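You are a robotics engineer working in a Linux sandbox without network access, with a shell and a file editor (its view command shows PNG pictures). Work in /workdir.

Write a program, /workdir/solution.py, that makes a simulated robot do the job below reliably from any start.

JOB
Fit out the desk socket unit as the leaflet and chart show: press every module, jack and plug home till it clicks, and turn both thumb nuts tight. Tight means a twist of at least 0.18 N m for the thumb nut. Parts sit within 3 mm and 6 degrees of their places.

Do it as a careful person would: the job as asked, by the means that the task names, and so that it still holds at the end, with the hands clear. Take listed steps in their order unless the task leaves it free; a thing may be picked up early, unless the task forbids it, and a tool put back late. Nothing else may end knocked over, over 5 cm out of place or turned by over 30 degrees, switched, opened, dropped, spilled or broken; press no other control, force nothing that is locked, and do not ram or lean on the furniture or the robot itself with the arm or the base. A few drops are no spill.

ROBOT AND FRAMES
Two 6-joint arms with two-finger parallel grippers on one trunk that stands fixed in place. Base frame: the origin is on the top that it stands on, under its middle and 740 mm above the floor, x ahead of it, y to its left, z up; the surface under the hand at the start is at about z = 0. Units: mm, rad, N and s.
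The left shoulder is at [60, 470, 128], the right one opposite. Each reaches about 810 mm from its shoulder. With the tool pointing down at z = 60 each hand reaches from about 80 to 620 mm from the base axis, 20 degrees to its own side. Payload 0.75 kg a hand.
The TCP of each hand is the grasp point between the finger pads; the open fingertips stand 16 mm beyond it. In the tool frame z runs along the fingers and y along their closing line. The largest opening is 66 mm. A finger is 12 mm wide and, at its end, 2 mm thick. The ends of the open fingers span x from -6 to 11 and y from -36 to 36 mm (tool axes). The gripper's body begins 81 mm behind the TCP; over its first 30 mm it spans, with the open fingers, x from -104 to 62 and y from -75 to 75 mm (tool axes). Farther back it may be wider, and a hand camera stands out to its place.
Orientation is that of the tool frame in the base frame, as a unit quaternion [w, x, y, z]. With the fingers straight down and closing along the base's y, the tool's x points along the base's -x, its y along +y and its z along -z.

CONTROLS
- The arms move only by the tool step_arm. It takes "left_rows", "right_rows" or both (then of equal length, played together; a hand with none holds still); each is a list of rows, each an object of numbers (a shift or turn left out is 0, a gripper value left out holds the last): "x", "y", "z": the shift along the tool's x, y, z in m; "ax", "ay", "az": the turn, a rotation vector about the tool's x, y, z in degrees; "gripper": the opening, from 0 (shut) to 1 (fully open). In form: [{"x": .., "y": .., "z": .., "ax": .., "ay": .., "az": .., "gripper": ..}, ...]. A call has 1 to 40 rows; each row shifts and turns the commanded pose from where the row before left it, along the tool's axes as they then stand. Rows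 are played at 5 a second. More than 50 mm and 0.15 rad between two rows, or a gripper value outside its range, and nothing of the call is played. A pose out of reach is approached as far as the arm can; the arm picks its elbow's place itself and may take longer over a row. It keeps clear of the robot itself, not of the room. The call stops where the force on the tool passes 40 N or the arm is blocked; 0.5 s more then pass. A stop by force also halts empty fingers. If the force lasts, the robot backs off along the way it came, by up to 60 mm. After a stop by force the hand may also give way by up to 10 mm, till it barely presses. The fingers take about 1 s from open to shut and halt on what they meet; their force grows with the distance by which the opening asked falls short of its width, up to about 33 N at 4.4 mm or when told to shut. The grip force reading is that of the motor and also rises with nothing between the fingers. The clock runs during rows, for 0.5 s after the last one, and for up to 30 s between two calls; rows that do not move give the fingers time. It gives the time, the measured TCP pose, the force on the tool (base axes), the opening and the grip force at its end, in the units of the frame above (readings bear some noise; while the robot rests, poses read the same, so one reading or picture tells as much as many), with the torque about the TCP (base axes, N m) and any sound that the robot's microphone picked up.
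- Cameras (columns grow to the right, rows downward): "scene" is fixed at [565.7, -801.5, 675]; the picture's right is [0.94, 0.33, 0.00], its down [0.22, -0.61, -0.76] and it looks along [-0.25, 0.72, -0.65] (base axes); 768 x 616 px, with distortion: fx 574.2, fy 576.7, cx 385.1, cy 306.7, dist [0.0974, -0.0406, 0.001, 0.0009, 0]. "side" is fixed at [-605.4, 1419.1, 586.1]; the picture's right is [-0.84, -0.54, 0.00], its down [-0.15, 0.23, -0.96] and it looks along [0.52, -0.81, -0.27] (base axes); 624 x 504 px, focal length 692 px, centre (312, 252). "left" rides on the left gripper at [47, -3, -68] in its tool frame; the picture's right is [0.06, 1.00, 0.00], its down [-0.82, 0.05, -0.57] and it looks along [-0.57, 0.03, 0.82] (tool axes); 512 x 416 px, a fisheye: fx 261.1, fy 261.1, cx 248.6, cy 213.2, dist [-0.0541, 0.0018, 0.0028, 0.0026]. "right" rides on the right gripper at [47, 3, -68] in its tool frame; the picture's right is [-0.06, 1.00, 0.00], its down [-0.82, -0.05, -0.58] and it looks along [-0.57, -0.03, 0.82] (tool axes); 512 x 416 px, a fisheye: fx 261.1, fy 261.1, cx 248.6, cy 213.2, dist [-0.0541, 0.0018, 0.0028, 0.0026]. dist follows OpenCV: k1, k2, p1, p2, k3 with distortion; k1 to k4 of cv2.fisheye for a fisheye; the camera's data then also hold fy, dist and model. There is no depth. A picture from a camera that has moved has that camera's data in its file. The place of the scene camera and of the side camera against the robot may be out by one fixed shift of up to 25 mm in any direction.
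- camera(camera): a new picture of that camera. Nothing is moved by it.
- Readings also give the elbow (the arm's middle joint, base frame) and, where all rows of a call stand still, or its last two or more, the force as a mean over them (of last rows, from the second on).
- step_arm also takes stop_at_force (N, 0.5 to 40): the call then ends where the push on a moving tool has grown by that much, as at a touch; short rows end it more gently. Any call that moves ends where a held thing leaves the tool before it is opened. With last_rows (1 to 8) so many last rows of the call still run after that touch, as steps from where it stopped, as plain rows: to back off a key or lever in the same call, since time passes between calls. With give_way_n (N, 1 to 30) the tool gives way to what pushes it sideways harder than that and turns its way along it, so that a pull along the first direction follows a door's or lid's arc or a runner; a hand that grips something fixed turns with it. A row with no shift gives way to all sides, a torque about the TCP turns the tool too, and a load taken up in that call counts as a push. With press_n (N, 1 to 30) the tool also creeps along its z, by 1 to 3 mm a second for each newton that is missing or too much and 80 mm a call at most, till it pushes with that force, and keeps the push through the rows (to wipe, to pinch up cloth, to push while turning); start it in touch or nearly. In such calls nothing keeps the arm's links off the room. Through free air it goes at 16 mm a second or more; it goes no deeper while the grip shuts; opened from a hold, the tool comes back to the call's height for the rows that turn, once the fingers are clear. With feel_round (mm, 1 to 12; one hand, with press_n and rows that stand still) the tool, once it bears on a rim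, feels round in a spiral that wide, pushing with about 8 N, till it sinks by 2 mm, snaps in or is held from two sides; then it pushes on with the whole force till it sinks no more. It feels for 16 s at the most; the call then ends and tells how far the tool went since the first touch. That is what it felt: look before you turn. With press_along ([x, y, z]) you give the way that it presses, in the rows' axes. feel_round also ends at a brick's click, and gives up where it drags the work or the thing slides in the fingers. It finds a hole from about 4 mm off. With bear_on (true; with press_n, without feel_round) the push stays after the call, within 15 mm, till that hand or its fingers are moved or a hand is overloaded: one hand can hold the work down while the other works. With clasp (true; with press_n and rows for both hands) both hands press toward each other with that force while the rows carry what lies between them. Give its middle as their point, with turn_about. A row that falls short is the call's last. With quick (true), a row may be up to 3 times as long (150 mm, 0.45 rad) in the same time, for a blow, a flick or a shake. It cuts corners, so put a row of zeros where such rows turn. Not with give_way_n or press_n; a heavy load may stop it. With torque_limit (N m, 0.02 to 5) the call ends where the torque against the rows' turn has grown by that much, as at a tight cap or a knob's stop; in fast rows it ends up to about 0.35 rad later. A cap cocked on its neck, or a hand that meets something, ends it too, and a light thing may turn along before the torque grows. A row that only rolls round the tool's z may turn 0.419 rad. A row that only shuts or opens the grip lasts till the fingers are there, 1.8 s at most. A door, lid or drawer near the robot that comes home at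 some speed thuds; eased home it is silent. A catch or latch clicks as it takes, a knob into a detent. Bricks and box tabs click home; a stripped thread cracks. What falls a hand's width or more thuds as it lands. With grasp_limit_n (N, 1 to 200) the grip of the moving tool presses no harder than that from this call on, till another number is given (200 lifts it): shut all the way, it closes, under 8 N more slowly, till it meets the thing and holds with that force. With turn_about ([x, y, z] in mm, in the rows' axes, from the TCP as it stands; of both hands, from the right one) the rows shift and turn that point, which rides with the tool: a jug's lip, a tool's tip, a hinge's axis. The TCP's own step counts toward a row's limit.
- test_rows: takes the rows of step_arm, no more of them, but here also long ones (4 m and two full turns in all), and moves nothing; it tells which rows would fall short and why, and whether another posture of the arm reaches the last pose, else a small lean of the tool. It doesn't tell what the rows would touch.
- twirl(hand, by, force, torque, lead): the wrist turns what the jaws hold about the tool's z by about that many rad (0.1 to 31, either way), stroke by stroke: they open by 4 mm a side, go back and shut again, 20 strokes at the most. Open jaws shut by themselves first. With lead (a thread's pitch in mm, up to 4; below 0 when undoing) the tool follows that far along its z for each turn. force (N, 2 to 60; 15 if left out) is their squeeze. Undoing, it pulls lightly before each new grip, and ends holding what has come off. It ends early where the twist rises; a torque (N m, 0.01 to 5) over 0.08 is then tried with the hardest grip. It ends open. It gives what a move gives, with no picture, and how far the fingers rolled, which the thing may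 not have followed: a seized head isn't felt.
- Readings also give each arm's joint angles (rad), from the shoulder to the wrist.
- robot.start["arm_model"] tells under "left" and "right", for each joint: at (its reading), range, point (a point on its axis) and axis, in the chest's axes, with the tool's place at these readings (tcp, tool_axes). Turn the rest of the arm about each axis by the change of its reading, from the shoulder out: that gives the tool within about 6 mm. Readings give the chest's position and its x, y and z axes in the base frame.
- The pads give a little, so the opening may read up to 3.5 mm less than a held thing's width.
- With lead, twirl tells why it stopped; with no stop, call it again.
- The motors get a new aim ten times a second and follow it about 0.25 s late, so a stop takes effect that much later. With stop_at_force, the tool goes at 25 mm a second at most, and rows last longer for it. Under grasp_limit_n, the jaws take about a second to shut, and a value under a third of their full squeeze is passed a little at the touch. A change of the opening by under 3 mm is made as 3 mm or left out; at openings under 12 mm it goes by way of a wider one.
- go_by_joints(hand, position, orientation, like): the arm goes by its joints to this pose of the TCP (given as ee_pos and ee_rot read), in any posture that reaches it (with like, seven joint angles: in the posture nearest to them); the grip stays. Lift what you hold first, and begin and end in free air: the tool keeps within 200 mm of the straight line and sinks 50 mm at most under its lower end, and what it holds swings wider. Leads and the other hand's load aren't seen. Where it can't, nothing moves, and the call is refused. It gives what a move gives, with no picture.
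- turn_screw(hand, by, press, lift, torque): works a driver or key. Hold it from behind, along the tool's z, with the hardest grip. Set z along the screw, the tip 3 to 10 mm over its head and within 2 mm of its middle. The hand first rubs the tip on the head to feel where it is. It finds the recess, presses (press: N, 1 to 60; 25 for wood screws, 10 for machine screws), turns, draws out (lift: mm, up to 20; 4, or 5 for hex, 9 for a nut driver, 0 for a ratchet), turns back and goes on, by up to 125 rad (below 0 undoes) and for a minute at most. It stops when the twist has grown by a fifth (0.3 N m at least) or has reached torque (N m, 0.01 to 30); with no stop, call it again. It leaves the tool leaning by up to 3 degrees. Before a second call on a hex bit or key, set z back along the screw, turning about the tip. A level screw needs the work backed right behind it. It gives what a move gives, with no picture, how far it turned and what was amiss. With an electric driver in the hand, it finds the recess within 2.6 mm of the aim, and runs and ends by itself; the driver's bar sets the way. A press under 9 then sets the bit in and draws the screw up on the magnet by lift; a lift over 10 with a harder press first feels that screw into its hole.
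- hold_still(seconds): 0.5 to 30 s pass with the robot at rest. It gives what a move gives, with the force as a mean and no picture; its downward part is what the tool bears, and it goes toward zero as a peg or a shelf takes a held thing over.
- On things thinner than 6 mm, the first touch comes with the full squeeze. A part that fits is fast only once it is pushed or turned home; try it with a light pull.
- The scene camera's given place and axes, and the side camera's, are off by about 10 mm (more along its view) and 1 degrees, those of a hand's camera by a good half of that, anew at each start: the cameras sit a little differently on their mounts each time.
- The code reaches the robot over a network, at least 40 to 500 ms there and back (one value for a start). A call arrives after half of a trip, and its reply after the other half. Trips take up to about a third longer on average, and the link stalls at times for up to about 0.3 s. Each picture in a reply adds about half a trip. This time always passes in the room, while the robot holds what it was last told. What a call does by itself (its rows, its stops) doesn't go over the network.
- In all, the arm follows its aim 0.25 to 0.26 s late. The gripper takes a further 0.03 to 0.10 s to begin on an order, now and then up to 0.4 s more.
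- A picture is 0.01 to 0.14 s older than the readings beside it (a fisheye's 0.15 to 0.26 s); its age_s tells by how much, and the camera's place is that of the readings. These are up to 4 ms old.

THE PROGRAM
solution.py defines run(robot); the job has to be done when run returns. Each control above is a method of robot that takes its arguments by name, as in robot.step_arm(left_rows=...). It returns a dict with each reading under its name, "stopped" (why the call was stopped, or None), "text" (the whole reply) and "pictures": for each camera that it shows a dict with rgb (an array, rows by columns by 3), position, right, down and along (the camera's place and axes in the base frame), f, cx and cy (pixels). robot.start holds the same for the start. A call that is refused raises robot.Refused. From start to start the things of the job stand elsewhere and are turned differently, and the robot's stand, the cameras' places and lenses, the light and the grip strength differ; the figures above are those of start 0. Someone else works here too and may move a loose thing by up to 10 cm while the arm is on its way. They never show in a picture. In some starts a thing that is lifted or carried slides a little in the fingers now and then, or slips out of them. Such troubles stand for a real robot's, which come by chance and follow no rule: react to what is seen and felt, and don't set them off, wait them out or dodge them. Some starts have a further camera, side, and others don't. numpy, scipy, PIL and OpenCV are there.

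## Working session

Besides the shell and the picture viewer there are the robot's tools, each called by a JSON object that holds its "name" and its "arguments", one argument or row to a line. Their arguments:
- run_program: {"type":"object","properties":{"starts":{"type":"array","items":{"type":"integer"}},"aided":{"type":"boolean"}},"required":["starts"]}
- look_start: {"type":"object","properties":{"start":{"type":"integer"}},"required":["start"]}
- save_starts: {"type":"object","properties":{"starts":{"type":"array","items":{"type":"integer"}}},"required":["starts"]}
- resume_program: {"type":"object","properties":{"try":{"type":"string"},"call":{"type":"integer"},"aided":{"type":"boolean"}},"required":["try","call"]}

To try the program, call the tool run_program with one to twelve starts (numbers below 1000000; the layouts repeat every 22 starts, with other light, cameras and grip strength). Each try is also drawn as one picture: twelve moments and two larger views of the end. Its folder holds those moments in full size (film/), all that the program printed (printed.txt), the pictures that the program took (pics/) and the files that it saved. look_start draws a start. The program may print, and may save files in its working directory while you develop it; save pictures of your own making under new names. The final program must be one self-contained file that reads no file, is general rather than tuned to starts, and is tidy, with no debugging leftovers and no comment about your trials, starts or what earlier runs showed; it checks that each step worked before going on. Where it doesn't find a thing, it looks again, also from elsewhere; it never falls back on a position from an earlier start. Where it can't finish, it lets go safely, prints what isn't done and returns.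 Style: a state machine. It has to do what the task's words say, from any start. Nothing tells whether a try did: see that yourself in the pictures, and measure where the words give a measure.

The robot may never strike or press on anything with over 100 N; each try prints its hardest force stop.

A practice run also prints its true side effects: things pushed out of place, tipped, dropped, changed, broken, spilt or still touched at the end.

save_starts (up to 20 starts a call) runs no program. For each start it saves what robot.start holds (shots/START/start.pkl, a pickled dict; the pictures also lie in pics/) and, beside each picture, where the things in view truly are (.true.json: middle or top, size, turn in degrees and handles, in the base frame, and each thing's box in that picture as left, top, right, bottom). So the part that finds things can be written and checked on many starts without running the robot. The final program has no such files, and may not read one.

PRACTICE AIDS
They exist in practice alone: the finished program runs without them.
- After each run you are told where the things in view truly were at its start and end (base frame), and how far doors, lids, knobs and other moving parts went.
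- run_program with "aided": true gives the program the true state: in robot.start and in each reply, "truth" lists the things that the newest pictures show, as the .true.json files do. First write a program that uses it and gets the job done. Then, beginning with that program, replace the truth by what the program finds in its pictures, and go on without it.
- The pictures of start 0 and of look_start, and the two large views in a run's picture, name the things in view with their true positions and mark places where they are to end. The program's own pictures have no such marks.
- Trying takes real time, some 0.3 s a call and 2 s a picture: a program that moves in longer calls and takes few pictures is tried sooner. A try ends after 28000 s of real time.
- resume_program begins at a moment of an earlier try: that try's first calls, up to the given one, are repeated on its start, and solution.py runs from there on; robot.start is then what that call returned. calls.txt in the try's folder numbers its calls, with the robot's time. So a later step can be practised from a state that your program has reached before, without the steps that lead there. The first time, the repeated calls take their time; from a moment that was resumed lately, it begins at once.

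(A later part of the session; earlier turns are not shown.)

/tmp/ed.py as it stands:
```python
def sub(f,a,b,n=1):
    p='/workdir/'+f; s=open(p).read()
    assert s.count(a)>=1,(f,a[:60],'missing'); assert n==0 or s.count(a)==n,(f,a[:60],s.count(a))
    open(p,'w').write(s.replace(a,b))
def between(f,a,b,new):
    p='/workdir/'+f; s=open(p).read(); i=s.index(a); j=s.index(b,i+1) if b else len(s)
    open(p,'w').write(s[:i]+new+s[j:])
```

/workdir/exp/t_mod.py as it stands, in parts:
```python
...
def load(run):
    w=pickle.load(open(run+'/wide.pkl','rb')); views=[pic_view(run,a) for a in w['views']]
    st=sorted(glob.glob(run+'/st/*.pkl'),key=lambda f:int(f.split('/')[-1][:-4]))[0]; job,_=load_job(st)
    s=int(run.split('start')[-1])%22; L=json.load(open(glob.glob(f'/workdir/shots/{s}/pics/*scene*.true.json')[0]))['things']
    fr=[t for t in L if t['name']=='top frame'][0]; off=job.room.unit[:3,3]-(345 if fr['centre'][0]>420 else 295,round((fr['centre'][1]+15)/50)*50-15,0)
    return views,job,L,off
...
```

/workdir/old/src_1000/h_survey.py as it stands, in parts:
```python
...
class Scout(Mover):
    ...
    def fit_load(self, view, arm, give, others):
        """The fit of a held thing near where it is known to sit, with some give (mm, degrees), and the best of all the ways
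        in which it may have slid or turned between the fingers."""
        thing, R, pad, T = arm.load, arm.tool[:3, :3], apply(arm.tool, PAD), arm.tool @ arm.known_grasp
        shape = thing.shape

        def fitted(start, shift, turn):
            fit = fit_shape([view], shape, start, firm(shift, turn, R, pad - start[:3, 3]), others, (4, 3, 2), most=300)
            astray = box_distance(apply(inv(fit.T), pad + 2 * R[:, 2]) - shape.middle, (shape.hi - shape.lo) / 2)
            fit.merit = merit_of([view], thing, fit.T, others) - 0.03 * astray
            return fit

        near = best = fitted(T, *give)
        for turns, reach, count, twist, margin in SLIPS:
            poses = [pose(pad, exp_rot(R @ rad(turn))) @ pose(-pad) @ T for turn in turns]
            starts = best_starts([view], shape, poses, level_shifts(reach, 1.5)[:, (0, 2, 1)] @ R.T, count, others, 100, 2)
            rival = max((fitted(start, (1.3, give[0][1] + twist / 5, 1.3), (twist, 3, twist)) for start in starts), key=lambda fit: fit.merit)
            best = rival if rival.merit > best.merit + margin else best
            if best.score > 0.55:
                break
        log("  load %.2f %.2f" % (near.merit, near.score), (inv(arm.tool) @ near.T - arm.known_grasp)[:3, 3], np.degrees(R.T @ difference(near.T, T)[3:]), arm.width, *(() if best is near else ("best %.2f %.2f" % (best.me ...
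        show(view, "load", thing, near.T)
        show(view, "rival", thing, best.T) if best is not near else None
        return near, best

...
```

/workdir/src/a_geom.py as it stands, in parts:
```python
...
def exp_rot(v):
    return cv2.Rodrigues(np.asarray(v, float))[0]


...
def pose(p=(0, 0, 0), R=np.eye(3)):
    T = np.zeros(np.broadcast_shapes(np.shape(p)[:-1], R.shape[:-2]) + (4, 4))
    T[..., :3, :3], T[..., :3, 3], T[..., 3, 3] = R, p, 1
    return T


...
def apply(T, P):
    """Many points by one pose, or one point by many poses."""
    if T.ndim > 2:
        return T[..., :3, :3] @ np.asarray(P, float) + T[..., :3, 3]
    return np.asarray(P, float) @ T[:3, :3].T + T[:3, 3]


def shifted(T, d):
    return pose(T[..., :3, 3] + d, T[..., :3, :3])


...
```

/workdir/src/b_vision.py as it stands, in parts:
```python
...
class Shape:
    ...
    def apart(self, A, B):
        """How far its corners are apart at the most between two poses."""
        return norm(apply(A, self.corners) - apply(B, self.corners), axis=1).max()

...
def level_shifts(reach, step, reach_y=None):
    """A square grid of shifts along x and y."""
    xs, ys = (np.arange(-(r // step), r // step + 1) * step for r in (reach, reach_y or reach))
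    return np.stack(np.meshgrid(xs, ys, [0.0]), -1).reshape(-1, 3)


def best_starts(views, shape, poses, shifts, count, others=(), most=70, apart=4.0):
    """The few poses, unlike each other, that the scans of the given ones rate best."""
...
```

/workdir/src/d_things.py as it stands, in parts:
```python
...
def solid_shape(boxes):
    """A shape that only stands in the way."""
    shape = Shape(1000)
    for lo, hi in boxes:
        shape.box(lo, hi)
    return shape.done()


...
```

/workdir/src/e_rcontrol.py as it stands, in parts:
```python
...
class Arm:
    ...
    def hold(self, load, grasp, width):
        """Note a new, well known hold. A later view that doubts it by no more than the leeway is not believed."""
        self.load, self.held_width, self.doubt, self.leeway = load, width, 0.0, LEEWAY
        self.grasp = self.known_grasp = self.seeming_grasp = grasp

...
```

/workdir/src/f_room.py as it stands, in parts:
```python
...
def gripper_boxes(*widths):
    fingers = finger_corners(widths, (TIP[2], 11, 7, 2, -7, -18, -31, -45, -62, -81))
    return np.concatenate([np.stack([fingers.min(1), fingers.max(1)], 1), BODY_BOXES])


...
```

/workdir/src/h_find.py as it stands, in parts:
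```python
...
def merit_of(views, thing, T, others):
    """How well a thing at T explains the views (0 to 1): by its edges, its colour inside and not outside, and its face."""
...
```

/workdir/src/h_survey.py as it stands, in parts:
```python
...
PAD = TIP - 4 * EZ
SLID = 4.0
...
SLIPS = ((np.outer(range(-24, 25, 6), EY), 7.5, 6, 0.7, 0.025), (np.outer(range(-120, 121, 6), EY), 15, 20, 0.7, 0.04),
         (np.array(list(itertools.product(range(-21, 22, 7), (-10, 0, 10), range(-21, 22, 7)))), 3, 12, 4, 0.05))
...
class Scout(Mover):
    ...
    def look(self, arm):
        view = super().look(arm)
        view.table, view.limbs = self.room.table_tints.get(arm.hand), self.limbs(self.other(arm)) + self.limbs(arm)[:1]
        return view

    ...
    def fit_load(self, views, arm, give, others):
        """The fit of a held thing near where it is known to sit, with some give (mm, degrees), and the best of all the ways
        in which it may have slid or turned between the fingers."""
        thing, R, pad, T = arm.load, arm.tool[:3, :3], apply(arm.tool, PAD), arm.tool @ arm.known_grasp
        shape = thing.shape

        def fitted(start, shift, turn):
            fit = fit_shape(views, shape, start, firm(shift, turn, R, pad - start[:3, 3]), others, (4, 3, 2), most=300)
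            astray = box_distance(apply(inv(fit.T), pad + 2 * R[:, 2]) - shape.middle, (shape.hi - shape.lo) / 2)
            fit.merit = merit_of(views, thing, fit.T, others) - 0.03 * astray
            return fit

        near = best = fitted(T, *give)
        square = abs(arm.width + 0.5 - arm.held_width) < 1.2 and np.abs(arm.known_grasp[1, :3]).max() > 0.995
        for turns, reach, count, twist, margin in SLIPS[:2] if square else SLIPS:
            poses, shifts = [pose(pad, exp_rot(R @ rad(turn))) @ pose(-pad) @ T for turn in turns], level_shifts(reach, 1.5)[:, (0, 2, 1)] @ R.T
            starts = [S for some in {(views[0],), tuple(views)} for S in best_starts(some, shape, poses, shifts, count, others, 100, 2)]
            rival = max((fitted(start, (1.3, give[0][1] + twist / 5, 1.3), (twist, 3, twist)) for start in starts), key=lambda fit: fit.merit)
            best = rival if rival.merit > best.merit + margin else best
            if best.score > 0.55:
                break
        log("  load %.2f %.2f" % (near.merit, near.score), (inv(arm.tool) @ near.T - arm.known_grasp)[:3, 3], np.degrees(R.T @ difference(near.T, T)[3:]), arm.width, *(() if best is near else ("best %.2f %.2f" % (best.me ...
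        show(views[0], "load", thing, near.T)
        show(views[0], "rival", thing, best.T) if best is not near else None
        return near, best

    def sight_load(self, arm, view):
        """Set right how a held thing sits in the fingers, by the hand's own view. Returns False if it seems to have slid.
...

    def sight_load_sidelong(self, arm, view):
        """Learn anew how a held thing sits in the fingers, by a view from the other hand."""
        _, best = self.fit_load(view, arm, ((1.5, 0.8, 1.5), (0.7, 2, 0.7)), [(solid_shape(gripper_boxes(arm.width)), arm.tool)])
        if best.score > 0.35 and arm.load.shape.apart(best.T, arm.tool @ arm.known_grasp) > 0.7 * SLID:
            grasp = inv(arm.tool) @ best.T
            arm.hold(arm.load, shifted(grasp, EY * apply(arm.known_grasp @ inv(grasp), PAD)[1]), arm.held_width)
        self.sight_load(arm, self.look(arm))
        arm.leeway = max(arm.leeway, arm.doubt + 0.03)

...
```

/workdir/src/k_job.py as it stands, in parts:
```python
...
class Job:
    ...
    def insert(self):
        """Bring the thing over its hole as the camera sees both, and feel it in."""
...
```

```bash
cd /workdir && sed -n 283,380p src/k_job.py
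```

```text
        body.travel(taker, backed(T @ grasp, 62), opening)
        views.append(body.look(taker))
        body.slide(taker, backed(T @ grasp, 22), 10)
        views.append(body.look(taker))
        hand = [(solid_shape(gripper_boxes(giver.width)), giver.tool)]
        fits = [fit_shape(views, thing.shape, shifted(T, d), firm(1.2, 0.8, lever=T[:3, :3] @ thing.shape.middle), hand, (5, 3, 2), T, 200)
                for d in np.r_[np.zeros((1, 3)), np.eye(3) * 2.5, np.eye(3) * -2.5]]
        fit = max(fits, key=lambda f: f.score - 0.01 * norm(f.T - T) ** 2)
        log("  offered %.2f" % fit.score, difference(fit.T, T) * (1, 1, 1, 57, 57, 57))
        show(views[1], "offered", thing, fit.T)
        if fit.score < 0.45 and not body.sight_load(giver, body.look(giver)):
            body.withdraw(taker, 50)
            return State.CHECK_HOLD
        T = fit.T if fit.score > 0.35 else T
        self.reach(taker, T @ grasp)
        self.close_on(taker, number, T, opening)
        self.arm = taker
        self.let_go({giver: giver.held_width + 2 * PASS_SLACK}, 65, 0)
        steady = body.sight_load(taker, body.look(taker))
        body.park(giver)
        return State.DECIDE if steady else State.CHECK_HOLD

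    def set_down(self):
        body, arm, thing, (place, opening) = self.body, self.arm, self.thing, self.detail
        self.attempt = arm.hand, place @ inv(arm.grasp)
        log("  down at", apply(place, thing.shape.middle), place[2, :3])
        body.park(body.other(arm))
        body.travel(arm, lifted(place, 50) @ inv(arm.grasp))
        if not body.sight_load(arm, body.look(arm)):
            return State.CHECK_HOLD
        body.slide(arm, lifted(place, 8) @ inv(arm.grasp), 10)
        body.slide(arm, lifted(place, -1) @ inv(arm.grasp), 2.5)
        height = (arm.tool @ arm.grasp - place)[2, 3]
        log("  down", (arm.tool @ arm.grasp - place)[:3, 3], arm.force)
        if height > 5:
            raise Trouble("something is under it")
        thing.pose, thing.merit = lifted(arm.tool @ arm.grasp, -height), SURE
        self.let_go({arm: opening})
        return State.CHOOSE

    def feel(self, arm, force):
        """Press down and feel round for the hole."""
        self.body.play({arm: [arm.command] * 3}, press_n=force, feel_round=3, press_along=(-arm.tool[2, :3]).tolist())

    def push(self, arm, point, forces):
        """Push straight down at a point, ever harder till it clicks, and ease off."""
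        for force in forces:
            if self.listen():
                break
            command = arm.bearing(point, -EZ * force)
            whole = self.body.play({arm: list(np.linspace(arm.command, command, 4)[1:]) + [command] * 3})
            log("  push", force, "%.1f" % apply(arm.tool, TIP)[2], arm.force)
            if not whole:
                break
        self.body.relax(arm)

    def sight_hole(self, view, seat):
        """Where the arm has to put its load for it to be at seat, by a view of both."""
        thing, mouth = self.thing, apply(inv(self.room.unit), seat[:3, 3]) + EZ * self.thing.kind.depth
        return self.body.sight_place(view, mouth, [(thing.shape, view.tool @ self.arm.grasp)], None if self.plan.aside else thing.host) @ seat

    def is_in(self, arm, seat):
        """Whether the held thing has clicked, or is seen to have entered its hole. Sets its pose if so."""
        body, thing, height = self.body, self.thing, 0.0
        if not self.listen():
            view, arm.leeway = body.look(arm), LEEWAY
            body.sight_load(arm, view)
            held, others = view.tool @ arm.seeming_grasp, self.room.shapes()
            in_hand = merit_of([view], thing, held, others)
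            off = difference(held, self.sight_hole(view, seat))
            in_hole = fit_in_hole([view], thing, seat, thing.heights, others)
            log("  in?", off * (1, 1, 1, 57, 57, 57), "hand %.2f hole %.2f" % (in_hand, in_hole.merit), (in_hole.T - seat)[2, 3])
            if norm(off[:2]) > 3 or norm(off[3:5]) > rad(10):
                off[2] = np.inf
            height = (in_hole.T - seat)[2, 3] if in_hole.merit > max(in_hand - 0.02, 0.68) else off[2]
            if height > thing.kind.depth - np.clip(0.33 * thing.kind.depth, 3, 9):
                return False
        thing.pose, thing.merit, thing.entered, thing.presses = lifted(seat, max(height, 0)), SURE, not self.plan.aside, 0
        return True

    def insert(self):
        """Bring the thing over its hole as the camera sees both, and feel it in."""
        body, arm, thing, (seat, opening) = self.body, self.arm, self.thing, self.detail
        depth, self.attempt, thing.offered = thing.kind.depth, (arm.hand, seat @ inv(arm.grasp)), True
        inward, gentle = unit((shoulder(arm.hand) - seat[:3, 3]) * (1, 1, 0)), thing.on_trial or thing.kind is NUT or self.plan.aside
        body.park(body.other(arm))
        body.travel(arm, lifted(seat, depth + 38) @ inv(arm.grasp))
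        for _ in range(3):
            body.slide(arm, lifted(seat, depth + 14) @ inv(arm.grasp))
            view = body.look(arm)
            if not body.sight_load(arm, view):
                body.withdraw(arm, 25, EZ)
                return State.CHECK_HOLD
            found, offset = self.sight_hole(view, seat), OFFSETS[thing.misses % len(OFFSETS)] @ np.array([inward, np.cross(EZ, inward)])
            body.hover(arm, shifted(found, EZ * (depth + 2.5) + offset) @ inv(arm.grasp), arm.grasp[:3, 3], 0.9)
            log("  over", (arm.tool @ arm.grasp - found)[:3, 3] - EZ * depth, inward)
            self.feel(arm, 6 if gentle else 8)
            log("  felt", (arm.tool @ arm.grasp - found)[:3, 3], arm.force)
```

```bash
cd /workdir && cat src/h_find.py
```

```text
# ---------------------------------------------------------------- finding things in pictures

GRID = 4.0
GROUND = np.stack(np.meshgrid(np.arange(-70, 640, GRID), np.arange(-660, 661, GRID), [0.0], indexing="ij"), -1)[:, :, 0]


def terrain(points, shapes):
    """The height of what is known under points of the table."""
    height = np.zeros(points.shape[:-1])
    for shape, T in shapes:
        if T[2, 2] > 0.99:
            local = apply(inv(T), points)[..., :2]
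            for lo, hi in shape.boxes:
                inside = ((local > lo[:2]) & (local < hi[:2])).all(-1)
                height[inside] = np.maximum(height[inside], T[2, 3] + hi[2])
    return height


def shown(view, points, others):
    """Which points the view shows."""
    out = view.is_free(view.project(points))
    out[out] = ~hidden(view, points[out], others)
    return out


def read_table(view, room):
    """Note the table's tint in a view: all colours are told against it."""
    points = level_shifts(220, 12, 480) + (230, 0, 1)
    points = points[norm(points - view.T[:3, 3], axis=1) < 380]
    points = points[shown(view, points, room.shapes())]
    if len(points) > 40:
        room.table_tints[view.hand] = np.median(tints(view, view.project(points)), 0)
    view.table = room.table_tints[view.hand]


def good_views(views, point, others, count):
    """The nearest views that show a point, from unlike sides."""
    around = point + np.array([(0, 0, 0), (9, 0, 3), (-9, 0, 3), (0, 9, 3), (0, -9, 3)])
    costs = {}
    for view in views:
        if norm(view.T[:3, 3] - point) < 420:
            share = shown(view, around, others).mean()
            if share > 0.3:
                costs[view] = norm(view.T[:3, 3] - point) / share ** 0.7 * (1 + (norm(view.project(point) - view.centre) / 330) ** 4)
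    chosen = []
    while costs and len(chosen) < count:
        chosen.append(min(costs, key=costs.get))
        side = unit(chosen[-1].T[:3, 3] - point)
        costs = {v: c * (1 + 0.3 * math.exp(-(angle_to(unit(v.T[:3, 3] - point), side) / 25) ** 2))
                 for v, c in costs.items() if v is not chosen[-1]}
    return chosen


class Votes:
    """Over the table: how much the views agree that there is something of each colour at a height above what is known."""

    def __init__(self, views, others, unit_pose, height):
        self.ground = terrain(GROUND, others)
        points = GROUND + EZ * (self.ground[..., None] + height)
        self.maps = {name: np.zeros(self.ground.shape) for name in COLOURS}
        total = np.full(self.ground.shape, 0.05)
        for view in views:
            distance = norm(points - view.T[:3, 3], axis=2)
            seen = distance < 420
            seen[seen] = shown(view, points[seen], others)
            weight = (250 / np.maximum(distance[seen], 150)) ** 3
            total[seen] += weight
            for name, share in colour_shares(view, view.project(points[seen])).items():
                self.maps[name][seen] += share * weight
        local = apply(inv(unit_pose), GROUND)[..., :2]
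        open_table = ((local > TABLE[0]) & (local < TABLE[1])).all(-1) & (terrain(GROUND, TRUNK) == 0)
        for name in self.maps:
            self.maps[name] *= open_table / total

    def spots(self, colours, size, count, taken):
        """The likeliest places, apart from those taken, for a thing of some colours and about a size: points on what it would lie on."""
        votes = sum(self.maps[colour] * np.where(self.ground > 0, 0.5 if colour in NEUTRAL else 1, 1) for colour in colours)
        for shape, T in taken:
            hull = cv2.convexHull(np.round((apply(T, shape.corners)[:, 1::-1] - GROUND[0, 0, 1::-1]) / GRID).astype(np.int32))
            cv2.fillConvexPoly(votes, hull, 0)
            cv2.polylines(votes, [hull], True, 0, 3)
        inner = cv2.GaussianBlur(votes, (0, 0), size / 4 / GRID)
        rating = inner - 0.9 * cv2.GaussianBlur(votes, (0, 0), size / 1.3 / GRID)
        peaks = np.argwhere((rating == cv2.dilate(rating, np.ones((7, 7)))) & (rating > 0.07))
        peaks = peaks[np.argsort(-rating[tuple(peaks.T)])][:count]
        return [GROUND[i, j] + EZ * np.median(self.ground[max(i - 1, 0):i + 2, max(j - 1, 0):j + 2]) for i, j in peaks]


def face_marks(view, shape, points, plain):
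    """How much points of a module's face, against those that are plain, look like its marks, and like marks of another kind."""
    tint = tints(view, view.project(points))
    off = tint - np.median(tint[plain], 0)
    red = np.clip((off[:, 0] - 0.2) / 0.15, 0, 1)
    dark = np.clip((-off[:, 2] - 0.25) / 0.15, 0, 1) * (1 - red)
    return (red, dark) if shape.rocker else (dark, red)


def crosswise(view, thing, T):
    """Whether a module shows its marks a quarter turn from the way that they would lie at T."""
    if thing.kind is not MODULE or thing.turns == 4 or angle_to(unit(view.T[:3, 3] - apply(T, EZ * 42)), T[:3, 2]) > 50:
        return False
    marked, grid = thing.shape.faces[0][2], level_shifts(17, 1)
    grid = grid[norm(grid, axis=1) < 17]
    points = apply(T, grid + EZ * marked[0, 2])
    seen = shown(view, points, [])
    marks = face_marks(view, thing.shape, points, norm(grid, axis=1) > 14)[0] * seen
    if seen.mean() < 0.8 or marks.sum() < 20:
        return False
    return np.cov(grid.T, aweights=marks).diagonal() @ (1, -1, 0) / (marked.var(0) @ (1, -1, 0)) < -0.45


def face_error(view, shape, T, others):
    """How unlike a module's upper face is to what the view shows, and how much the view counts.

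    Marks where it should be plain count in full; a hole that is not dark counts less, as light may fall into it."""
    normal, plain, marked = max(shape.faces, key=lambda face: T[2, :3] @ face[0])
    plain, marked = apply(T, plain), apply(T, marked)
    squareness = T[:3, :3] @ normal @ unit(view.T[:3, 3] - plain.mean(0))
    points = np.concatenate([plain, marked])
    seen = shown(view, points, others)
    if squareness < 0.5 or seen.mean() < 0.7:
        return 0.0, 0.0
    marked = np.flatnonzero(seen) >= len(plain)
    wanted, unwanted = face_marks(view, shape, points[seen], ~marked)
    missing = max(0.6 - wanted[marked].mean(), 0) if marked.any() else 0
    return (unwanted + wanted * ~marked).mean() + missing / 6, squareness ** 8


def merit_of(views, thing, T, others):
    """How well a thing at T explains the views (0 to 1): by its edges, its colour inside and not outside, and its face."""
    shape, merits, weights, faces = thing.shape, [0.0], [3.0], [(0.0, 0.01)]
    for view in views:
        own = fit_shape([view], shape, T, firm(0.7, 0.2), others, reaches=(3,), most=200)
        inner = apply(own.T, shape.inner)
        inner = view.project(inner[shown(view, inner, others)])
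        if own.seen < 8 or len(inner) < 10:
            continue
        outline = view.project(apply(own.T, shape.corners))
        ways = rot_z(circle_steps(10))[:, :2, 0]
        ring = outline[(outline @ ways.T).argmax(0)] + 3.5 * ways
        ring = np.concatenate([ring * k + np.roll(ring, 1, 0) * (1 - k) for k in (0.2, 0.5, 0.8)])
        shares, outside = colour_shares(view, inner), colour_shares(view, ring)[thing.colour]
        inside = shares[thing.colour] + shape.rocker * shares["red"]
        merits.append(0.5 * own.score + 0.5 * min(inside.mean() / 0.6, 1) - 0.25 * (outside * view.is_free(ring)).mean())
        weights.append(own.seen)
        if shape.faces:
            faces.append(face_error(view, shape, own.T, others))
    errors, counts = np.transpose(faces)
    return np.average(merits, weights=weights) - 1.5 * np.average(errors, weights=counts)


def settle(views, thing, starts, others):
    """Fit a thing from several starts, as it rests there or, where several views clearly tell so, as leaning or propped up.

    Sets the fit's merit."""
    fits, shape, reaches = [], thing.shape, (6, 4, 2.5)
    for start in starts:
        lever, lowest = start[:3, :3] @ shape.middle, apply(start, shape.corners)[:, 2].min()
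        fit = level = fit_shape(views, shape, start, firm((5, 5, 0.3), (0.5, 0.5, 10), lever=lever), others, reaches, most=200)
        if len(views) > 1:
            free = fit_shape(views, shape, level.T, firm(4, 9, lever=lever), others, reaches, start, most=200)
            if (free.score > level.score + 0.04 and (angle_to(free.T[2, :3], start[2, :3]) > 4 or lowest > 3)
                    and apply(free.T, shape.corners)[:, 2].min() > min(lowest - 1.5, 2.5)):
                fit = free
        fit.merit = merit_of(views, thing, fit.T, others) - 0.02 * (fit is not level)
        fits.append(fit)
    return max(fits, key=lambda fit: fit.merit)


def fit_in_hole(views, thing, bottom, heights, others):
    """Fit a thing that stands in a hole, at one of some heights over the pose bottom or near the first. Sets the fit's merit."""
    poses = shifted(bottom, np.outer(heights, EZ))
    starts = [poses[0]] + best_starts(views, thing.shape, poses, level_shifts(0.5, 0.5), 3, others, 150, 2)
    fits = [fit_shape(views, thing.shape, T, firm((0.4, 0.4, 0.3 + 1.7 * (len(poses) > 1)), 1.2), others, (4, 3, 2), most=300) for T in starts]
    for fit in fits:
        fit.merit = merit_of(views, thing, fit.T, others)
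    return max(fits, key=lambda fit: fit.merit + fit.score + 0.04 * (fit is fits[0]))


SURE, CREDIBLE, LIKELY = 0.7, 0.62, 0.5
LEANS = [np.eye(3)] + [tipped(axis, degrees) for axis in (0, 1) for degrees in (-12, 12)]


def colour_heart(views, thing, spot, others):
    """The middle of the space near a spot that the views agree to have a thing's colour, or None."""
    points = (level_shifts(thing.shape.radius + 6, 3)[:, None] + np.outer(np.arange(0, spot[2] + 50, 3), EZ)).reshape(-1, 3) + spot * (1, 1, 0)
    seen = np.array([shown(view, points, others) for view in views])
    shares = np.array([colour_shares(view, view.project(points))[thing.colour] for view in views])
    inside = (np.where(seen, shares, 1).min(0) > 0.4) & (seen.sum(0) > 1)
    return points[inside].mean(0) if inside.sum() > 15 else None


def fit_rests(views, thing, rests, leans, place, shifts, others):
    """The best fit of a thing in some ways of lying, in any direction. place gives the pose to search from for each orientation."""
    best, shape = Fit(None), thing.shape
    for R in rests:
        span = 360 / thing.turns if abs(R[2, 2]) > 0.99 else 360
        poses = [place(yaw @ lean @ R) for yaw in rot_z(rad(np.arange(0, span, 12.0))) for lean in leans]
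        fit = settle(views, thing, best_starts(views[:3], shape, poses, shifts, 3 if len(rests) == 1 else 5, others, 100), others)
        if shape.faces and fit.merit > 0:
            fit = max(fit, settle(views, thing, [fit.T @ QUARTER_TURN], others), key=lambda f: f.merit)
        fit.merit -= (0.1 if shape.faces else 0.02) * (R is not thing.kind.rests[0])
        best = max(best, fit, key=lambda f: f.merit)
    return best


def examine(views, thing, spot, others, usual):
    """The best fit of a thing about a spot: lying in its usual way; else in any other, or propped up at any height."""
    views, shape, rests = good_views(views, spot + EZ * 12, others, 4), thing.shape, thing.kind.rests
    others = [(s, T) for s, T in others if norm(apply(T, s.middle) - spot) < s.radius + 130]
    key = (usual, *np.round(spot / 10), *(view.number for view in views[:2]))
    if key in thing.examined or not views:
        return Fit(None)
    thing.examined.add(key)
    best = fit_rests(views, thing, rests[:1] if usual else rests, LEANS[:1] if usual or shape.faces else LEANS,
                     lambda R: shifted(thing.resting(R), spot), level_shifts(8 + shape.radius / 6, 2.5), others)
    cluttered = np.ptp(terrain(level_shifts(shape.radius, 4) + spot, others)) > 0
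    heart = None if usual or best.merit > SURE or not cluttered else colour_heart(views, thing, spot, others)
    if heart is not None:
        line = unit(sum(unit(view.T[:3, 3] - heart) for view in views[:3]))
        shifts = (level_shifts(5, 2.5)[:, None] + np.outer(np.arange(-10, 11, 4), line)).reshape(-1, 3)
        propped = fit_rests(views, thing, rests, LEANS, lambda R: pose(heart - R @ shape.middle, R), shifts, others)
        propped.merit -= 0.02
        best = max(best, propped, key=lambda f: f.merit)
    return best


def find_in_holes(views, thing, room, usual):
    """Look for a thing in its slot of the rack, where a tall one may also lean, and in its seat if it has been there."""
    others = room.shapes([thing])
    holes = [(room.unit @ thing.slot, [0])] if thing.slot is not None else []
    holes += [(room.seats(thing)[0], thing.heights)] if thing.offered else []
    for bottom, heights in holes:
        near = good_views(views, apply(bottom, thing.shape.middle), others, 4)
        fit = fit_in_hole(near, thing, bottom, heights, others)
        if fit.merit > CREDIBLE and thing.merit < SURE:
            thing.pose, thing.merit, thing.entered = fit.T, max(fit.merit, SURE), len(heights) > 1
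        elif len(heights) == 1 and near and not usual and thing.pose is None and thing.kind is not JACK:
            mouth, leans = lifted(bottom, thing.kind.depth + 2), [tipped(axis, degrees) for axis in (0, 1) for degrees in (-24, -16, -8, 8, 16, 24)]
            poses = [mouth @ pose(R=lean) @ pose(-EZ * thing.kind.depth) for lean in leans]
            fit = settle(near, thing, best_starts(near, thing.shape, poses, level_shifts(3, 1.5), 3, others, 100), others)
            if fit.merit > CREDIBLE:
                thing.pose, thing.merit = fit.T, fit.merit


def rating(fit, thing):
    """(merit, pose, thing), with less merit near places where the fingers have shut on nothing."""
    misses = sum(norm(apply(fit.T, thing.shape.middle) - point) < 40 for point in thing.empty_places)
    return max(fit.merit - 0.12 * misses, LIKELY), fit.T, thing


def find_things(views, things, room, usual, hints=()):
    """Give a pose to those of the things that the views show, where that is better than the one they have."""
    fixed, votes = room.shapes([t for t in room.things if not (t.home or t.kind is FRAME)]), {}
    for thing in things:
        find_in_holes(views, thing, room, usual)
    for large, colour in itertools.product((True, False), COLOURS):
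        group = [t for t in things if t.merit < SURE and t.colour == colour and bool(t.shape.faces) == large]
        if not group:
            continue
        if large not in votes:
            votes[large] = Votes(views, fixed, room.unit, 36 if large else 6)
        taken = [(t.shape, t.pose) for t in room.placed(group) if t.kind is not FRAME and (not t.home or t.colour == colour not in NEUTRAL)]
        colours = [colour] + ["red"] * any(t.shape.rocker for t in group)
        spots = votes[large].spots(colours, 45 if large else min(t.shape.radius for t in group) * 1.2, len(group) + 3, taken)
        others = room.shapes(group)
        known = [(t.former_pose if t.pose is None else t.pose, t) for t in group]
        fits = [(settle(good_views(views, apply(T, t.shape.middle), others, 4), t, [T], others), t) for T, t in known if T is not None]
        rated = [rating(fit, t) for fit, t in fits if fit.merit > LIKELY]
        for spot, as_usual in [(spot, True) for spot in hints if not large] + [(spot, usual) for spot in spots]:
            if sum(merit > SURE for merit, _, _ in share_out(rated)) == len(group):
                break
            fits = [(examine(views, t, spot, others, as_usual), t) for t in group]
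            rated += [rating(fit, t) for fit, t in fits if fit.merit > LIKELY]
        for thing in group:
            thing.pose, thing.merit = None, 0.0
        for merit, T, thing in share_out(rated):
            thing.pose, thing.merit = T, merit


def share_out(rated):
    """Of (merit, pose, thing), the best, with no thing twice and no two in one place."""
    kept = []
    for merit, T, thing in sorted(rated, key=lambda r: -r[0] - r[2].shape.radius / 300):
        middle = apply(T, thing.shape.middle)
        if all(thing is not t and norm(middle - apply(S, t.shape.middle)) > 0.5 * (t.shape.radius + thing.shape.radius) for _, S, t in kept):
            kept.append((merit, T, thing))
    return kept


def find_boards(views, room):
    """The two boards that lean behind the frame."""
    room.furniture = []
    for shape, y in BOARDS:
        T = room.unit @ pose((190, y, 1), rot_y(-BOARD_LEAN))
        near = [v for v in views if shown(v, apply(T, shape.points), room.shapes()).mean() > 0.35]
        near = sorted(near, key=lambda v: norm(v.T[:3, 3] - T[:3, 3]))[:5]
        starts = best_starts(near, shape, turned(T, T[:3, 3], np.arange(-14, 15, 2)), level_shifts(60, 4), 8, room.shapes(), 60, 12)
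        fit = best_fit(near, shape, starts, firm((10, 10, 1), (0.5, 2, 4)), room.shapes(), reaches=(8, 5, 3), most=150)
        room.furniture.append((shape, fit.T if fit.score > 0.4 else shifted(T, -40 * EX)))
        log("board %.2f" % fit.score)


def find_frame(views, frame, room, heights, reach, turn):
    """Look for the frame round its stand, within a reach (mm) and a turn (degrees), at some heights."""
    frame.pose, others, fits = None, room.shapes([frame]), []
    near = [v for y in (-140, 140) for v in good_views(views, apply(room.unit, (FRAME_X - reach / 2, y, 40)), others, 2)]
    for height in heights:
        around = room.unit @ pose((FRAME_X, 0, height))
        starts = best_starts(near, frame.shape, turned(around, around[:3, 3], np.arange(-turn, turn + 1, 2)), level_shifts(reach, 3), 4, others, 90)
        finer = [S for T in starts for S in turned(T, T[:3, 3], np.arange(-1, 1.1, 0.5))]
        starts = best_starts(near, frame.shape, finer, level_shifts(5, 1), 2, others, 120) + starts[:2]
        fits += [fit_shape(near, frame.shape, T, firm((8, 8, 4), (3, 3, 3)), others, (8, 5, 3, 2), most=300) for T in starts]
    gaps = clearance(shape_hulls(frame.shape, pose()), np.array([fit.T for fit in fits]), Blocks([(UNIT.boxes[UNIT.boxes[:, 1, 2] < 50], room.unit, 0)]), 1)
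    best = max((fit for fit, gap in zip(fits, gaps) if gap > -4), key=lambda fit: fit.score * fit.seen ** 0.2, default=Fit(None))
    log("frame", *["%.2f/%d/%.0f/%.0f" % (fit.score, fit.seen, fit.T[2, 3], gap) for fit, gap in zip(fits, gaps) if fit.score > 0.4])
    if best.score > LIKELY:
        frame.pose, frame.merit = best.T, best.score
        frame.entered = frame.shape.apart(best.T, room.seat_near(frame, best.T)) < 5
```

```bash
cd /workdir && cat exp/t_hold.py; cat exp/t_hold_rep.py; grep -n "def nut_shape" -A8 src/d_things.py; grep -n "NUT_TRAVEL" src/*.py | head
```

```text
import sys; sys.path.insert(0,'/workdir/exp')
from lib import *
import lib, types
from multiprocessing import Pool
th={t.name:t for t in make_things()}
E=pickle.load(open('/workdir/exp/holds.pkl','rb'))
def err(e,T):
    T=e['C']@T; t=e['truth']; sh=th[e['a']['name']].shape
    if t is None: return np.full(4,np.nan)
    return np.r_[apply(T,sh.middle)-t['centre'],angle_to(T[:3,2],EZ)-t['tilt']]
def one(i):
    e=E[i]; side,own=pic_view(e['run'],e['a']['view']),pic_view(e['run'],e['b']['view']); thing=th[e['a']['name']]
    arm=types.SimpleNamespace(load=thing,tool=own.tool,known_grasp=inv(own.tool)@e['a']['T'],width=own.opening,held_width=min((s[2] for s in thing.kind.sites),key=lambda w:abs(w-own.opening-0.5)))
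    if abs(arm.held_width-arm.width-0.5)<1.2:
        G=arm.known_grasp; k=np.abs(G[1,:3]).argmax(); c=G[:3,k]*np.sign(G[1,k])
        if c[1]<0.995:
            G=pose(PAD,exp_rot(np.cross(c,EY)))@pose(-PAD)@G; arm.known_grasp=shifted(G,-EY*apply(G,thing.shape.middle)[1])
    t0=time.process_time()
    near,best=Scout.fit_load(None,[side,own],arm,((1.5, 0.8, 1.5), (0.7, 2, 0.7)),[(solid_shape(gripper_boxes(arm.width)[:-len(BODY_BOXES)]), arm.tool)])
    return dict(i=i,near=near,best=best,tool=own.tool,time=time.process_time()-t0,width=own.opening)
if __name__=='__main__':
    with Pool(2) as p: R=p.map(one,range(len(E)),4)
    pickle.dump(R,open('/workdir/exp/holds_%s.pkl'%sys.argv[1],'wb'))
import sys; sys.path.insert(0,'/workdir/exp')
from t_hold import *
R=pickle.load(open('/workdir/exp/holds_%s.pkl'%sys.argv[1],'rb')); rows=[]
for r in R:
    e=E[r['i']]
    if e['truth'] is None: continue
    o,n,k=err(e,e['b']['T']),err(e,r['best'].T),err(e,e['a']['T']); rows.append((o,n,k))
    if len(sys.argv)>2 and (norm(n[:3])>3.2 or abs(n[3])>6):
        d=np.degrees(r['tool'][:3,:3].T@difference(r['best'].T,e['a']['T'])[3:])
        print(r['i'],e['run'][-11:],e['a']['n'],e['a']['name'][:9],'known %.1f %.0f old %.1f %.0f new %.1f %.0f'%(norm(k[:3]),k[3],norm(o[:3]),o[3],norm(n[:3]),n[3]),'near %.2f %.2f best %.2f %.2f'%(r['near'].merit,r['near'].score,r['best'].merit,r['best'].score),d.round(),'w %.1f'%r['width'])
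for k,name in enumerate(('old','new','known')):
    a=np.array([x[k] for x in rows]); d=norm(a[:,:3],axis=1); t=abs(a[:,3])
    print(name,'mean',np.median(a,0),'pos med %.1f p90 %.1f >3.2: %d | tilt med %.1f p90 %.1f >6: %d | either %d of %d'%(np.median(d),np.percentile(d,90),(d>3.2).sum(),np.median(t),np.percentile(t,90),(t>6).sum(),((d>3.2)|(t>6)).sum(),len(d)))
print('time %.1f'%np.mean([r['time'] for r in R]))
211:def nut_shape():
212-    shape = Shape(1.5)
213-    shape.cylinder(0, 0, 1.5, 13.8, 24.7)
214-    shape.circle(0, 0, 13.8, 6.1, weight=2)
215-    shape.circle(0, 0, 0, 6.1, weight=2, up=-1)
216-    shape.solid((-8, -8, 0), (8, 8, 2))
217-    return shape.done()
218-
219-
src/d_things.py:80:NUT_TRAVEL = 5.5
src/e_parts.py:58:        self.heights = np.arange(-NUT_TRAVEL if kind is NUT else 0, kind.depth, 1.3)
src/k_job.py:494:        seat, nut.presses = lifted(self.room.seats(nut)[0], -NUT_TRAVEL), nut.presses + 1
```

```bash
cd /workdir && cat exp/ed.py && python - <<'EOF'
import sys; sys.path.insert(0,'exp')
from ed import *
f='src/h_survey.py'
sub(f,'''            fit.merit = merit_of(views, thing, fit.T, others) - 0.03 * astray
''','''            merit = np.mean([merit_of([view], thing, fit.T, others, 0) for view in views])
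            fit.merit = merit + 0.3 * (fit.score - merit) * (len(views) > 1) - 0.03 * astray
''')
between(f,"        square = abs(arm.width","            rival = max(",'''        for turns, reach, count, twist, margin in SLIPS:
            bases, shifts = [T] + [best.T] * (best is not near and twist > 1), level_shifts(reach, 1.5)[:, (0, 2, 1)] @ R.T
            poses = [pose(pad, exp_rot(R @ rad(turn))) @ pose(-pad) @ base for base in bases for turn in turns]
            starts = best_starts(views, shape, poses, shifts, count, others, 100, 2)
''')
between(f,"    def sight_load_sidelong(","        arm.leeway = max(arm.leeway, arm.doubt + 0.03)",'''    def sight_load_sidelong(self, arm, side):
        """Learn anew how a held thing sits in the fingers, by a view from the other hand together with its own."""
        own, fingers = self.look(arm), solid_shape(gripper_boxes(arm.width)[:-len(BODY_BOXES)])
        _, best = self.fit_load([side, own], arm, ((1.5, 0.8, 1.5), (0.7, 2, 0.7)), [(fingers, arm.tool)])
        if best.score > 0.3 and arm.load.shape.apart(best.T, arm.tool @ arm.known_grasp) > 0.7 * SLID:
            grasp = inv(arm.tool) @ best.T
            arm.hold(arm.load, shifted(grasp, EY * apply(arm.known_grasp @ inv(grasp), PAD)[1]), arm.held_width)
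        self.sight_load(arm, own)
''')
f='src/h_find.py'
sub(f,'def merit_of(views, thing, T, others):','def merit_of(views, thing, T, others, face_weight=1.5):')
sub(f,'        if shape.faces:\n            faces.append','        if shape.faces and face_weight:\n            faces.append')
sub(f,'- 1.5 * np.average(errors','- face_weight * np.average(errors')
EOF
sed -n '/def fit_load/,/def sight_place/p' src/h_survey.py; cat src/g_move.py
```

```text
def sub(f,a,b,n=1):
    p='/workdir/'+f; s=open(p).read()
    assert s.count(a)>=1,(f,a[:60],'missing'); assert n==0 or s.count(a)==n,(f,a[:60],s.count(a))
    open(p,'w').write(s.replace(a,b))
def between(f,a,b,new):
    p='/workdir/'+f; s=open(p).read(); i=s.index(a); j=s.index(b,i+1) if b else len(s)
    open(p,'w').write(s[:i]+new+s[j:])
    def fit_load(self, views, arm, give, others):
        """The fit of a held thing near where it is known to sit, with some give (mm, degrees), and the best of all the ways
        in which it may have slid or turned between the fingers."""
        thing, R, pad, T = arm.load, arm.tool[:3, :3], apply(arm.tool, PAD), arm.tool @ arm.known_grasp
        shape = thing.shape

        def fitted(start, shift, turn):
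            fit = fit_shape(views, shape, start, firm(shift, turn, R, pad - start[:3, 3]), others, (4, 3, 2), most=300)
            astray = box_distance(apply(inv(fit.T), pad + 2 * R[:, 2]) - shape.middle, (shape.hi - shape.lo) / 2)
            merit = np.mean([merit_of([view], thing, fit.T, others, 0) for view in views])
            fit.merit = merit + 0.3 * (fit.score - merit) * (len(views) > 1) - 0.03 * astray
            return fit

        near = best = fitted(T, *give)
        for turns, reach, count, twist, margin in SLIPS:
            bases, shifts = [T] + [best.T] * (best is not near and twist > 1), level_shifts(reach, 1.5)[:, (0, 2, 1)] @ R.T
            poses = [pose(pad, exp_rot(R @ rad(turn))) @ pose(-pad) @ base for base in bases for turn in turns]
            starts = best_starts(views, shape, poses, shifts, count, others, 100, 2)
            rival = max((fitted(start, (1.3, give[0][1] + twist / 5, 1.3), (twist, 3, twist)) for start in starts), key=lambda fit: fit.merit)
            best = rival if rival.merit > best.merit + margin else best
            if best.score > 0.55:
                break
        log("  load %.2f %.2f" % (near.merit, near.score), (inv(arm.tool) @ near.T - arm.known_grasp)[:3, 3], np.degrees(R.T @ difference(near.T, T)[3:]), arm.width, *(() if best is near else ("best %.2f %.2f" % (best.merit, best.score), (inv(arm.tool) @ best.T - arm.known_grasp)[:3, 3], np.degrees(R.T @ difference(best.T, T)[3:]))))
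        show(views[0], "load", thing, near.T)
        show(views[0], "rival", thing, best.T) if best is not near else None
        return near, best

    def sight_load(self, arm, view):
        """Set right how a held thing sits in the fingers, by the hand's own view. Returns False if it seems to have slid.

        That view tells little along its own line, so it may only raise a doubt."""
        near, best = self.fit_load([view], arm, ((0.8, 0.35, 0.5), (0.7, 1, 0.7)), self.room.shapes())
        if near.score > 0.4 and crosswise(view, arm.load, near.T):
            arm.hold(arm.load, arm.known_grasp @ QUARTER_TURN, arm.held_width)
            return False
        arm.doubt = (best.merit - near.merit) * (arm.load.shape.apart(best.T, near.T) > SLID) + max(0.3 - near.score, 0)
        arm.grasp = inv(view.tool) @ near.T
        arm.seeming_grasp = inv(view.tool) @ (best if arm.doubt > arm.leeway else near).T
        return arm.doubt <= arm.leeway

    def sight_load_sidelong(self, arm, side):
        """Learn anew how a held thing sits in the fingers, by a view from the other hand together with its own."""
        own, fingers = self.look(arm), solid_shape(gripper_boxes(arm.width)[:-len(BODY_BOXES)])
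        _, best = self.fit_load([side, own], arm, ((1.5, 0.8, 1.5), (0.7, 2, 0.7)), [(fingers, arm.tool)])
        if best.score > 0.3 and arm.load.shape.apart(best.T, arm.tool @ arm.known_grasp) > 0.7 * SLID:
            grasp = inv(arm.tool) @ best.T
            arm.hold(arm.load, shifted(grasp, EY * apply(arm.known_grasp @ inv(grasp), PAD)[1]), arm.held_width)
        self.sight_load(arm, own)
        arm.leeway = max(arm.leeway, arm.doubt + 0.03)

    def sight_place(self, view, point, others, host=None):


# ---------------------------------------------------------------- getting about

ROOMY = 24


def park_pose(hand):
    return pose((270, 420 * SIDE[hand], 220), DOWN)


def arm_gaps(arm, q, hulls, blocks, enough=ROOMY):
    """The clearance of the hand and the forearm at each of many joint angles."""
    upper, forearm, tool = arm.geometry.rough_links(q)
    return np.minimum.reduce([clearance(hulls, tool, blocks, enough), clearance(FOREARM_HULLS, forearm, blocks, enough),
                              clearance(hulls, inv(upper) @ tool, UPPER_BLOCKS, enough)])


class Mover(Body):
    """Moves the arms round what is known of the room."""

    def __init__(self, robot, room):
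        super().__init__(robot)
        self.room = room

    def other(self, arm):
        return next(a for a in self.arms.values() if a is not arm)

    def hulls(self, arm, width=None):
        hulls = gripper_hulls(arm.width, arm.width if width is None else width)
        return hulls + shape_hulls(arm.load.shape, arm.grasp, 1.0) if arm.load else hulls

    def limbs(self, arm):
        """An arm's upper arm, forearm and hand, each as (boxes, pose, margin)."""
        upper, forearm, _ = arm.geometry.rough_links(arm.q)
        return [(UPPER_BOXES, upper, 10), (FOREARM_BOXES, forearm, 10), (gripper_boxes(arm.width), arm.tool, 3)]

    def blocks(self, arm):
        """All that is in an arm's way: the other arm too, and the height of a thing that was moved unseen."""
        other = self.other(arm)
        more = self.limbs(other) + [slab(42)]
        if other.load:
            more.append((other.load.shape.boxes, other.tool @ other.grasp, 0))
        return self.room.blocks(more=more)

    def routes(self, arm, goal):
        """Ways to the goal, from the direct one to those that go high and round."""
        def rise(T, height):
            lift = height - T[2, 3]
            stops = arm.geometry.rough_joints(shifted(T, np.outer(np.arange(1, 5) / 4, EZ * max(lift, 0))))
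            return list(stops[np.isfinite(strain(stops))]) if lift > 0 else []

        def withdrawal(T):
            stop = arm.geometry.rough_joints(T @ pose((0, 0, -45)))
            return ([stop], T @ pose((0, 0, -45))) if np.isfinite(strain(stop)) else ([], T)

        here, there, end = arm.tool, goal, arm.joints(goal)
        yield [end]
        for height in (90, 125, 170, 230):
            yield rise(here, height) + rise(there, height)[::-1] + [end]
        (out, here), (into, there) = withdrawal(here), withdrawal(there)
        middles = [[]] + [[arm.joints(pose((x, y * SIDE[arm.hand], 260), DOWN))] for x, y in ((300, 200), (300, 420), (230, 100))]
        for middle, height in itertools.product(middles, (150, 240)):
            yield out + rise(here, height) + middle + rise(there, height)[::-1] + into + [end]

    def route(self, arm, goal, width=None):
        """The rows' joint angles for the first way that is clear, or else for the clearest."""
        hulls, blocks, best = self.hulls(arm, width), self.blocks(arm), (-np.inf, None, None)
        for stops in self.routes(arm, goal):
            way = arm.through(stops)
            gaps = arm_gaps(arm, way, hulls, blocks)
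            along = np.r_[0, np.cumsum(norm(np.diff(forward(arm.hand, way)[:, :3, 3], axis=0), axis=1))]
            wanted = np.minimum(15, np.minimum(gaps[0] + 0.12 * along, gaps[-1] + 0.12 * (along[-1] - along)) - 1)
            merit = (gaps - wanted).min()
            if merit > best[0]:
                best = merit, way, gaps
            if merit >= 0:
                break
        _, way, gaps = best
        if gaps[-1] < -1 or gaps.min() < min(gaps[0] - 2, gaps[-1] - 2, 3):
            raise Trouble("no clear way")
        return arm.paced(way, gaps)

    def travel(self, arm, goal, width=None):
        self.follow({arm: self.route(arm, goal, width)}, None if width is None else {arm: width}, slow=False)

    def slide(self, arm, goal, step=7.0):
        self.follow({arm: arm.line(arm.tool, goal, step)})

    def hover(self, arm, goal, point, tolerance):
        """Slide to a pose, and again till a point that rides with the tool is within a tolerance (mm) of its place."""
        for _ in range(4):
            self.slide(arm, goal, 3)
            if norm((apply(arm.tool, point) - apply(goal, point)) * (1, 1, 0.6)) < tolerance:
                break

    def touch(self, arm, goal):
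        """Bring the fingertips lightly down on what they would meet at about a pose, and return their height."""
        self.hover(arm, lifted(goal, 4), TIP, 1.2)
        way, heights = arm.line(arm.tool, lifted(goal, -1), 1.0), []
        for depth in range(2, 8):
            self.play({arm: arm.commands(way)[:-1]})
            heights.append(apply(arm.tool, TIP)[2])
            log("  touch", depth, "%.2f" % (heights[-1] - apply(goal, TIP)[2]), arm.force)
            if heights[-1] - apply(goal, TIP)[2] + depth - 1 > 2 and len(heights) > 1 and heights[-2] - heights[-1] < 0.3:
                break
            way = [arm.joints(lifted(goal, -depth))]
        return heights[-1]

    def withdraw(self, arm, distance, way=None):
        """Go straight back, or along a given way, gently at first and as far as the arm reaches; upward where its back is not clear."""
        marks = np.r_[0, np.arange(3, min(distance, 10), 3), np.linspace(min(distance, 14), distance, 1 + int(distance // 14))]
        poses = shifted(arm.tool, np.outer(marks, -arm.tool[:3, 2] if way is None else way))
        gaps = clearance(BODY_HULLS, poses, self.room.blocks(), 3)
        if way is None and gaps.min() < gaps[0] - 1:
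            last = np.argmax(gaps < gaps[0] - 1) - 1
            poses[last:] = lifted(poses[last], marks[last:, None] - marks[last])
        count = np.isfinite(strain(arm.geometry.rough_joints(poses[1:]))).cumprod().sum()
        if count:
            self.follow({arm: [arm.joints(T) for T in poses[1:count + 1]]})

    def park(self, arm):
        if norm(arm.tool[:3, 3] - park_pose(arm.hand)[:3, 3]) > 40:
            self.travel(arm, park_pose(arm.hand))

    def grip(self, widths, squeeze=200):
        if not any(self.play({arm: [arm.command] * 4 for arm in widths}, widths, grasp_limit_n=squeeze) for _ in range(2)):
            raise Trouble(f"the fingers were stopped: {self.stopped}")

    def vantage(self, arm, target, distance, taken=(), slant_cost=1.0):
        """A tool pose from which the hand's camera sees a point well, unlike the views already taken, and its cost."""
        slants = [(0, 0)] + [(rad(slant), azimuth) for slant in (15, 30, 45) for azimuth in circle_steps(30)]
        R = np.concatenate([rot_z(azimuth) @ rot_y(slant) @ DOWN @ rot_z(circle_steps(30)) for slant, azimuth in slants])
        places = target - R[:, :, 2] * distance
        tools = pose(places, R @ rot_x(rad(-10))) @ inv(arm.geometry.eye)
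        q = arm.geometry.rough_joints(tools)
        cost = strain(q) + slant_cost * (angle_to(R[:, :, 2], -EZ) / 25) ** 2 + 0.1 * np.nan_to_num(np.abs(q - arm.q)).sum(1)
        for view in taken:
            cost += 3 * np.exp(-(angle_to(-R[:, :, 2], unit(view.T[:3, 3] - target)) / 25) ** 2)
            cost += 2 * np.exp(-(np.nan_to_num((q - view.q) * (1, 1, 1, 1.5, 1.5, 0.8)) ** 2).sum(1)) * (view.hand == arm.hand)
        best = np.argsort(cost)[:80]
        best = best[np.isfinite(cost[best])]
        best = best[arm_gaps(arm, q[best], self.hulls(arm, OPENING), self.room.blocks(more=[slab(45)])) > 12]
        return (tools[best[0]], cost[best[0]]) if len(best) else (None, np.inf)
```

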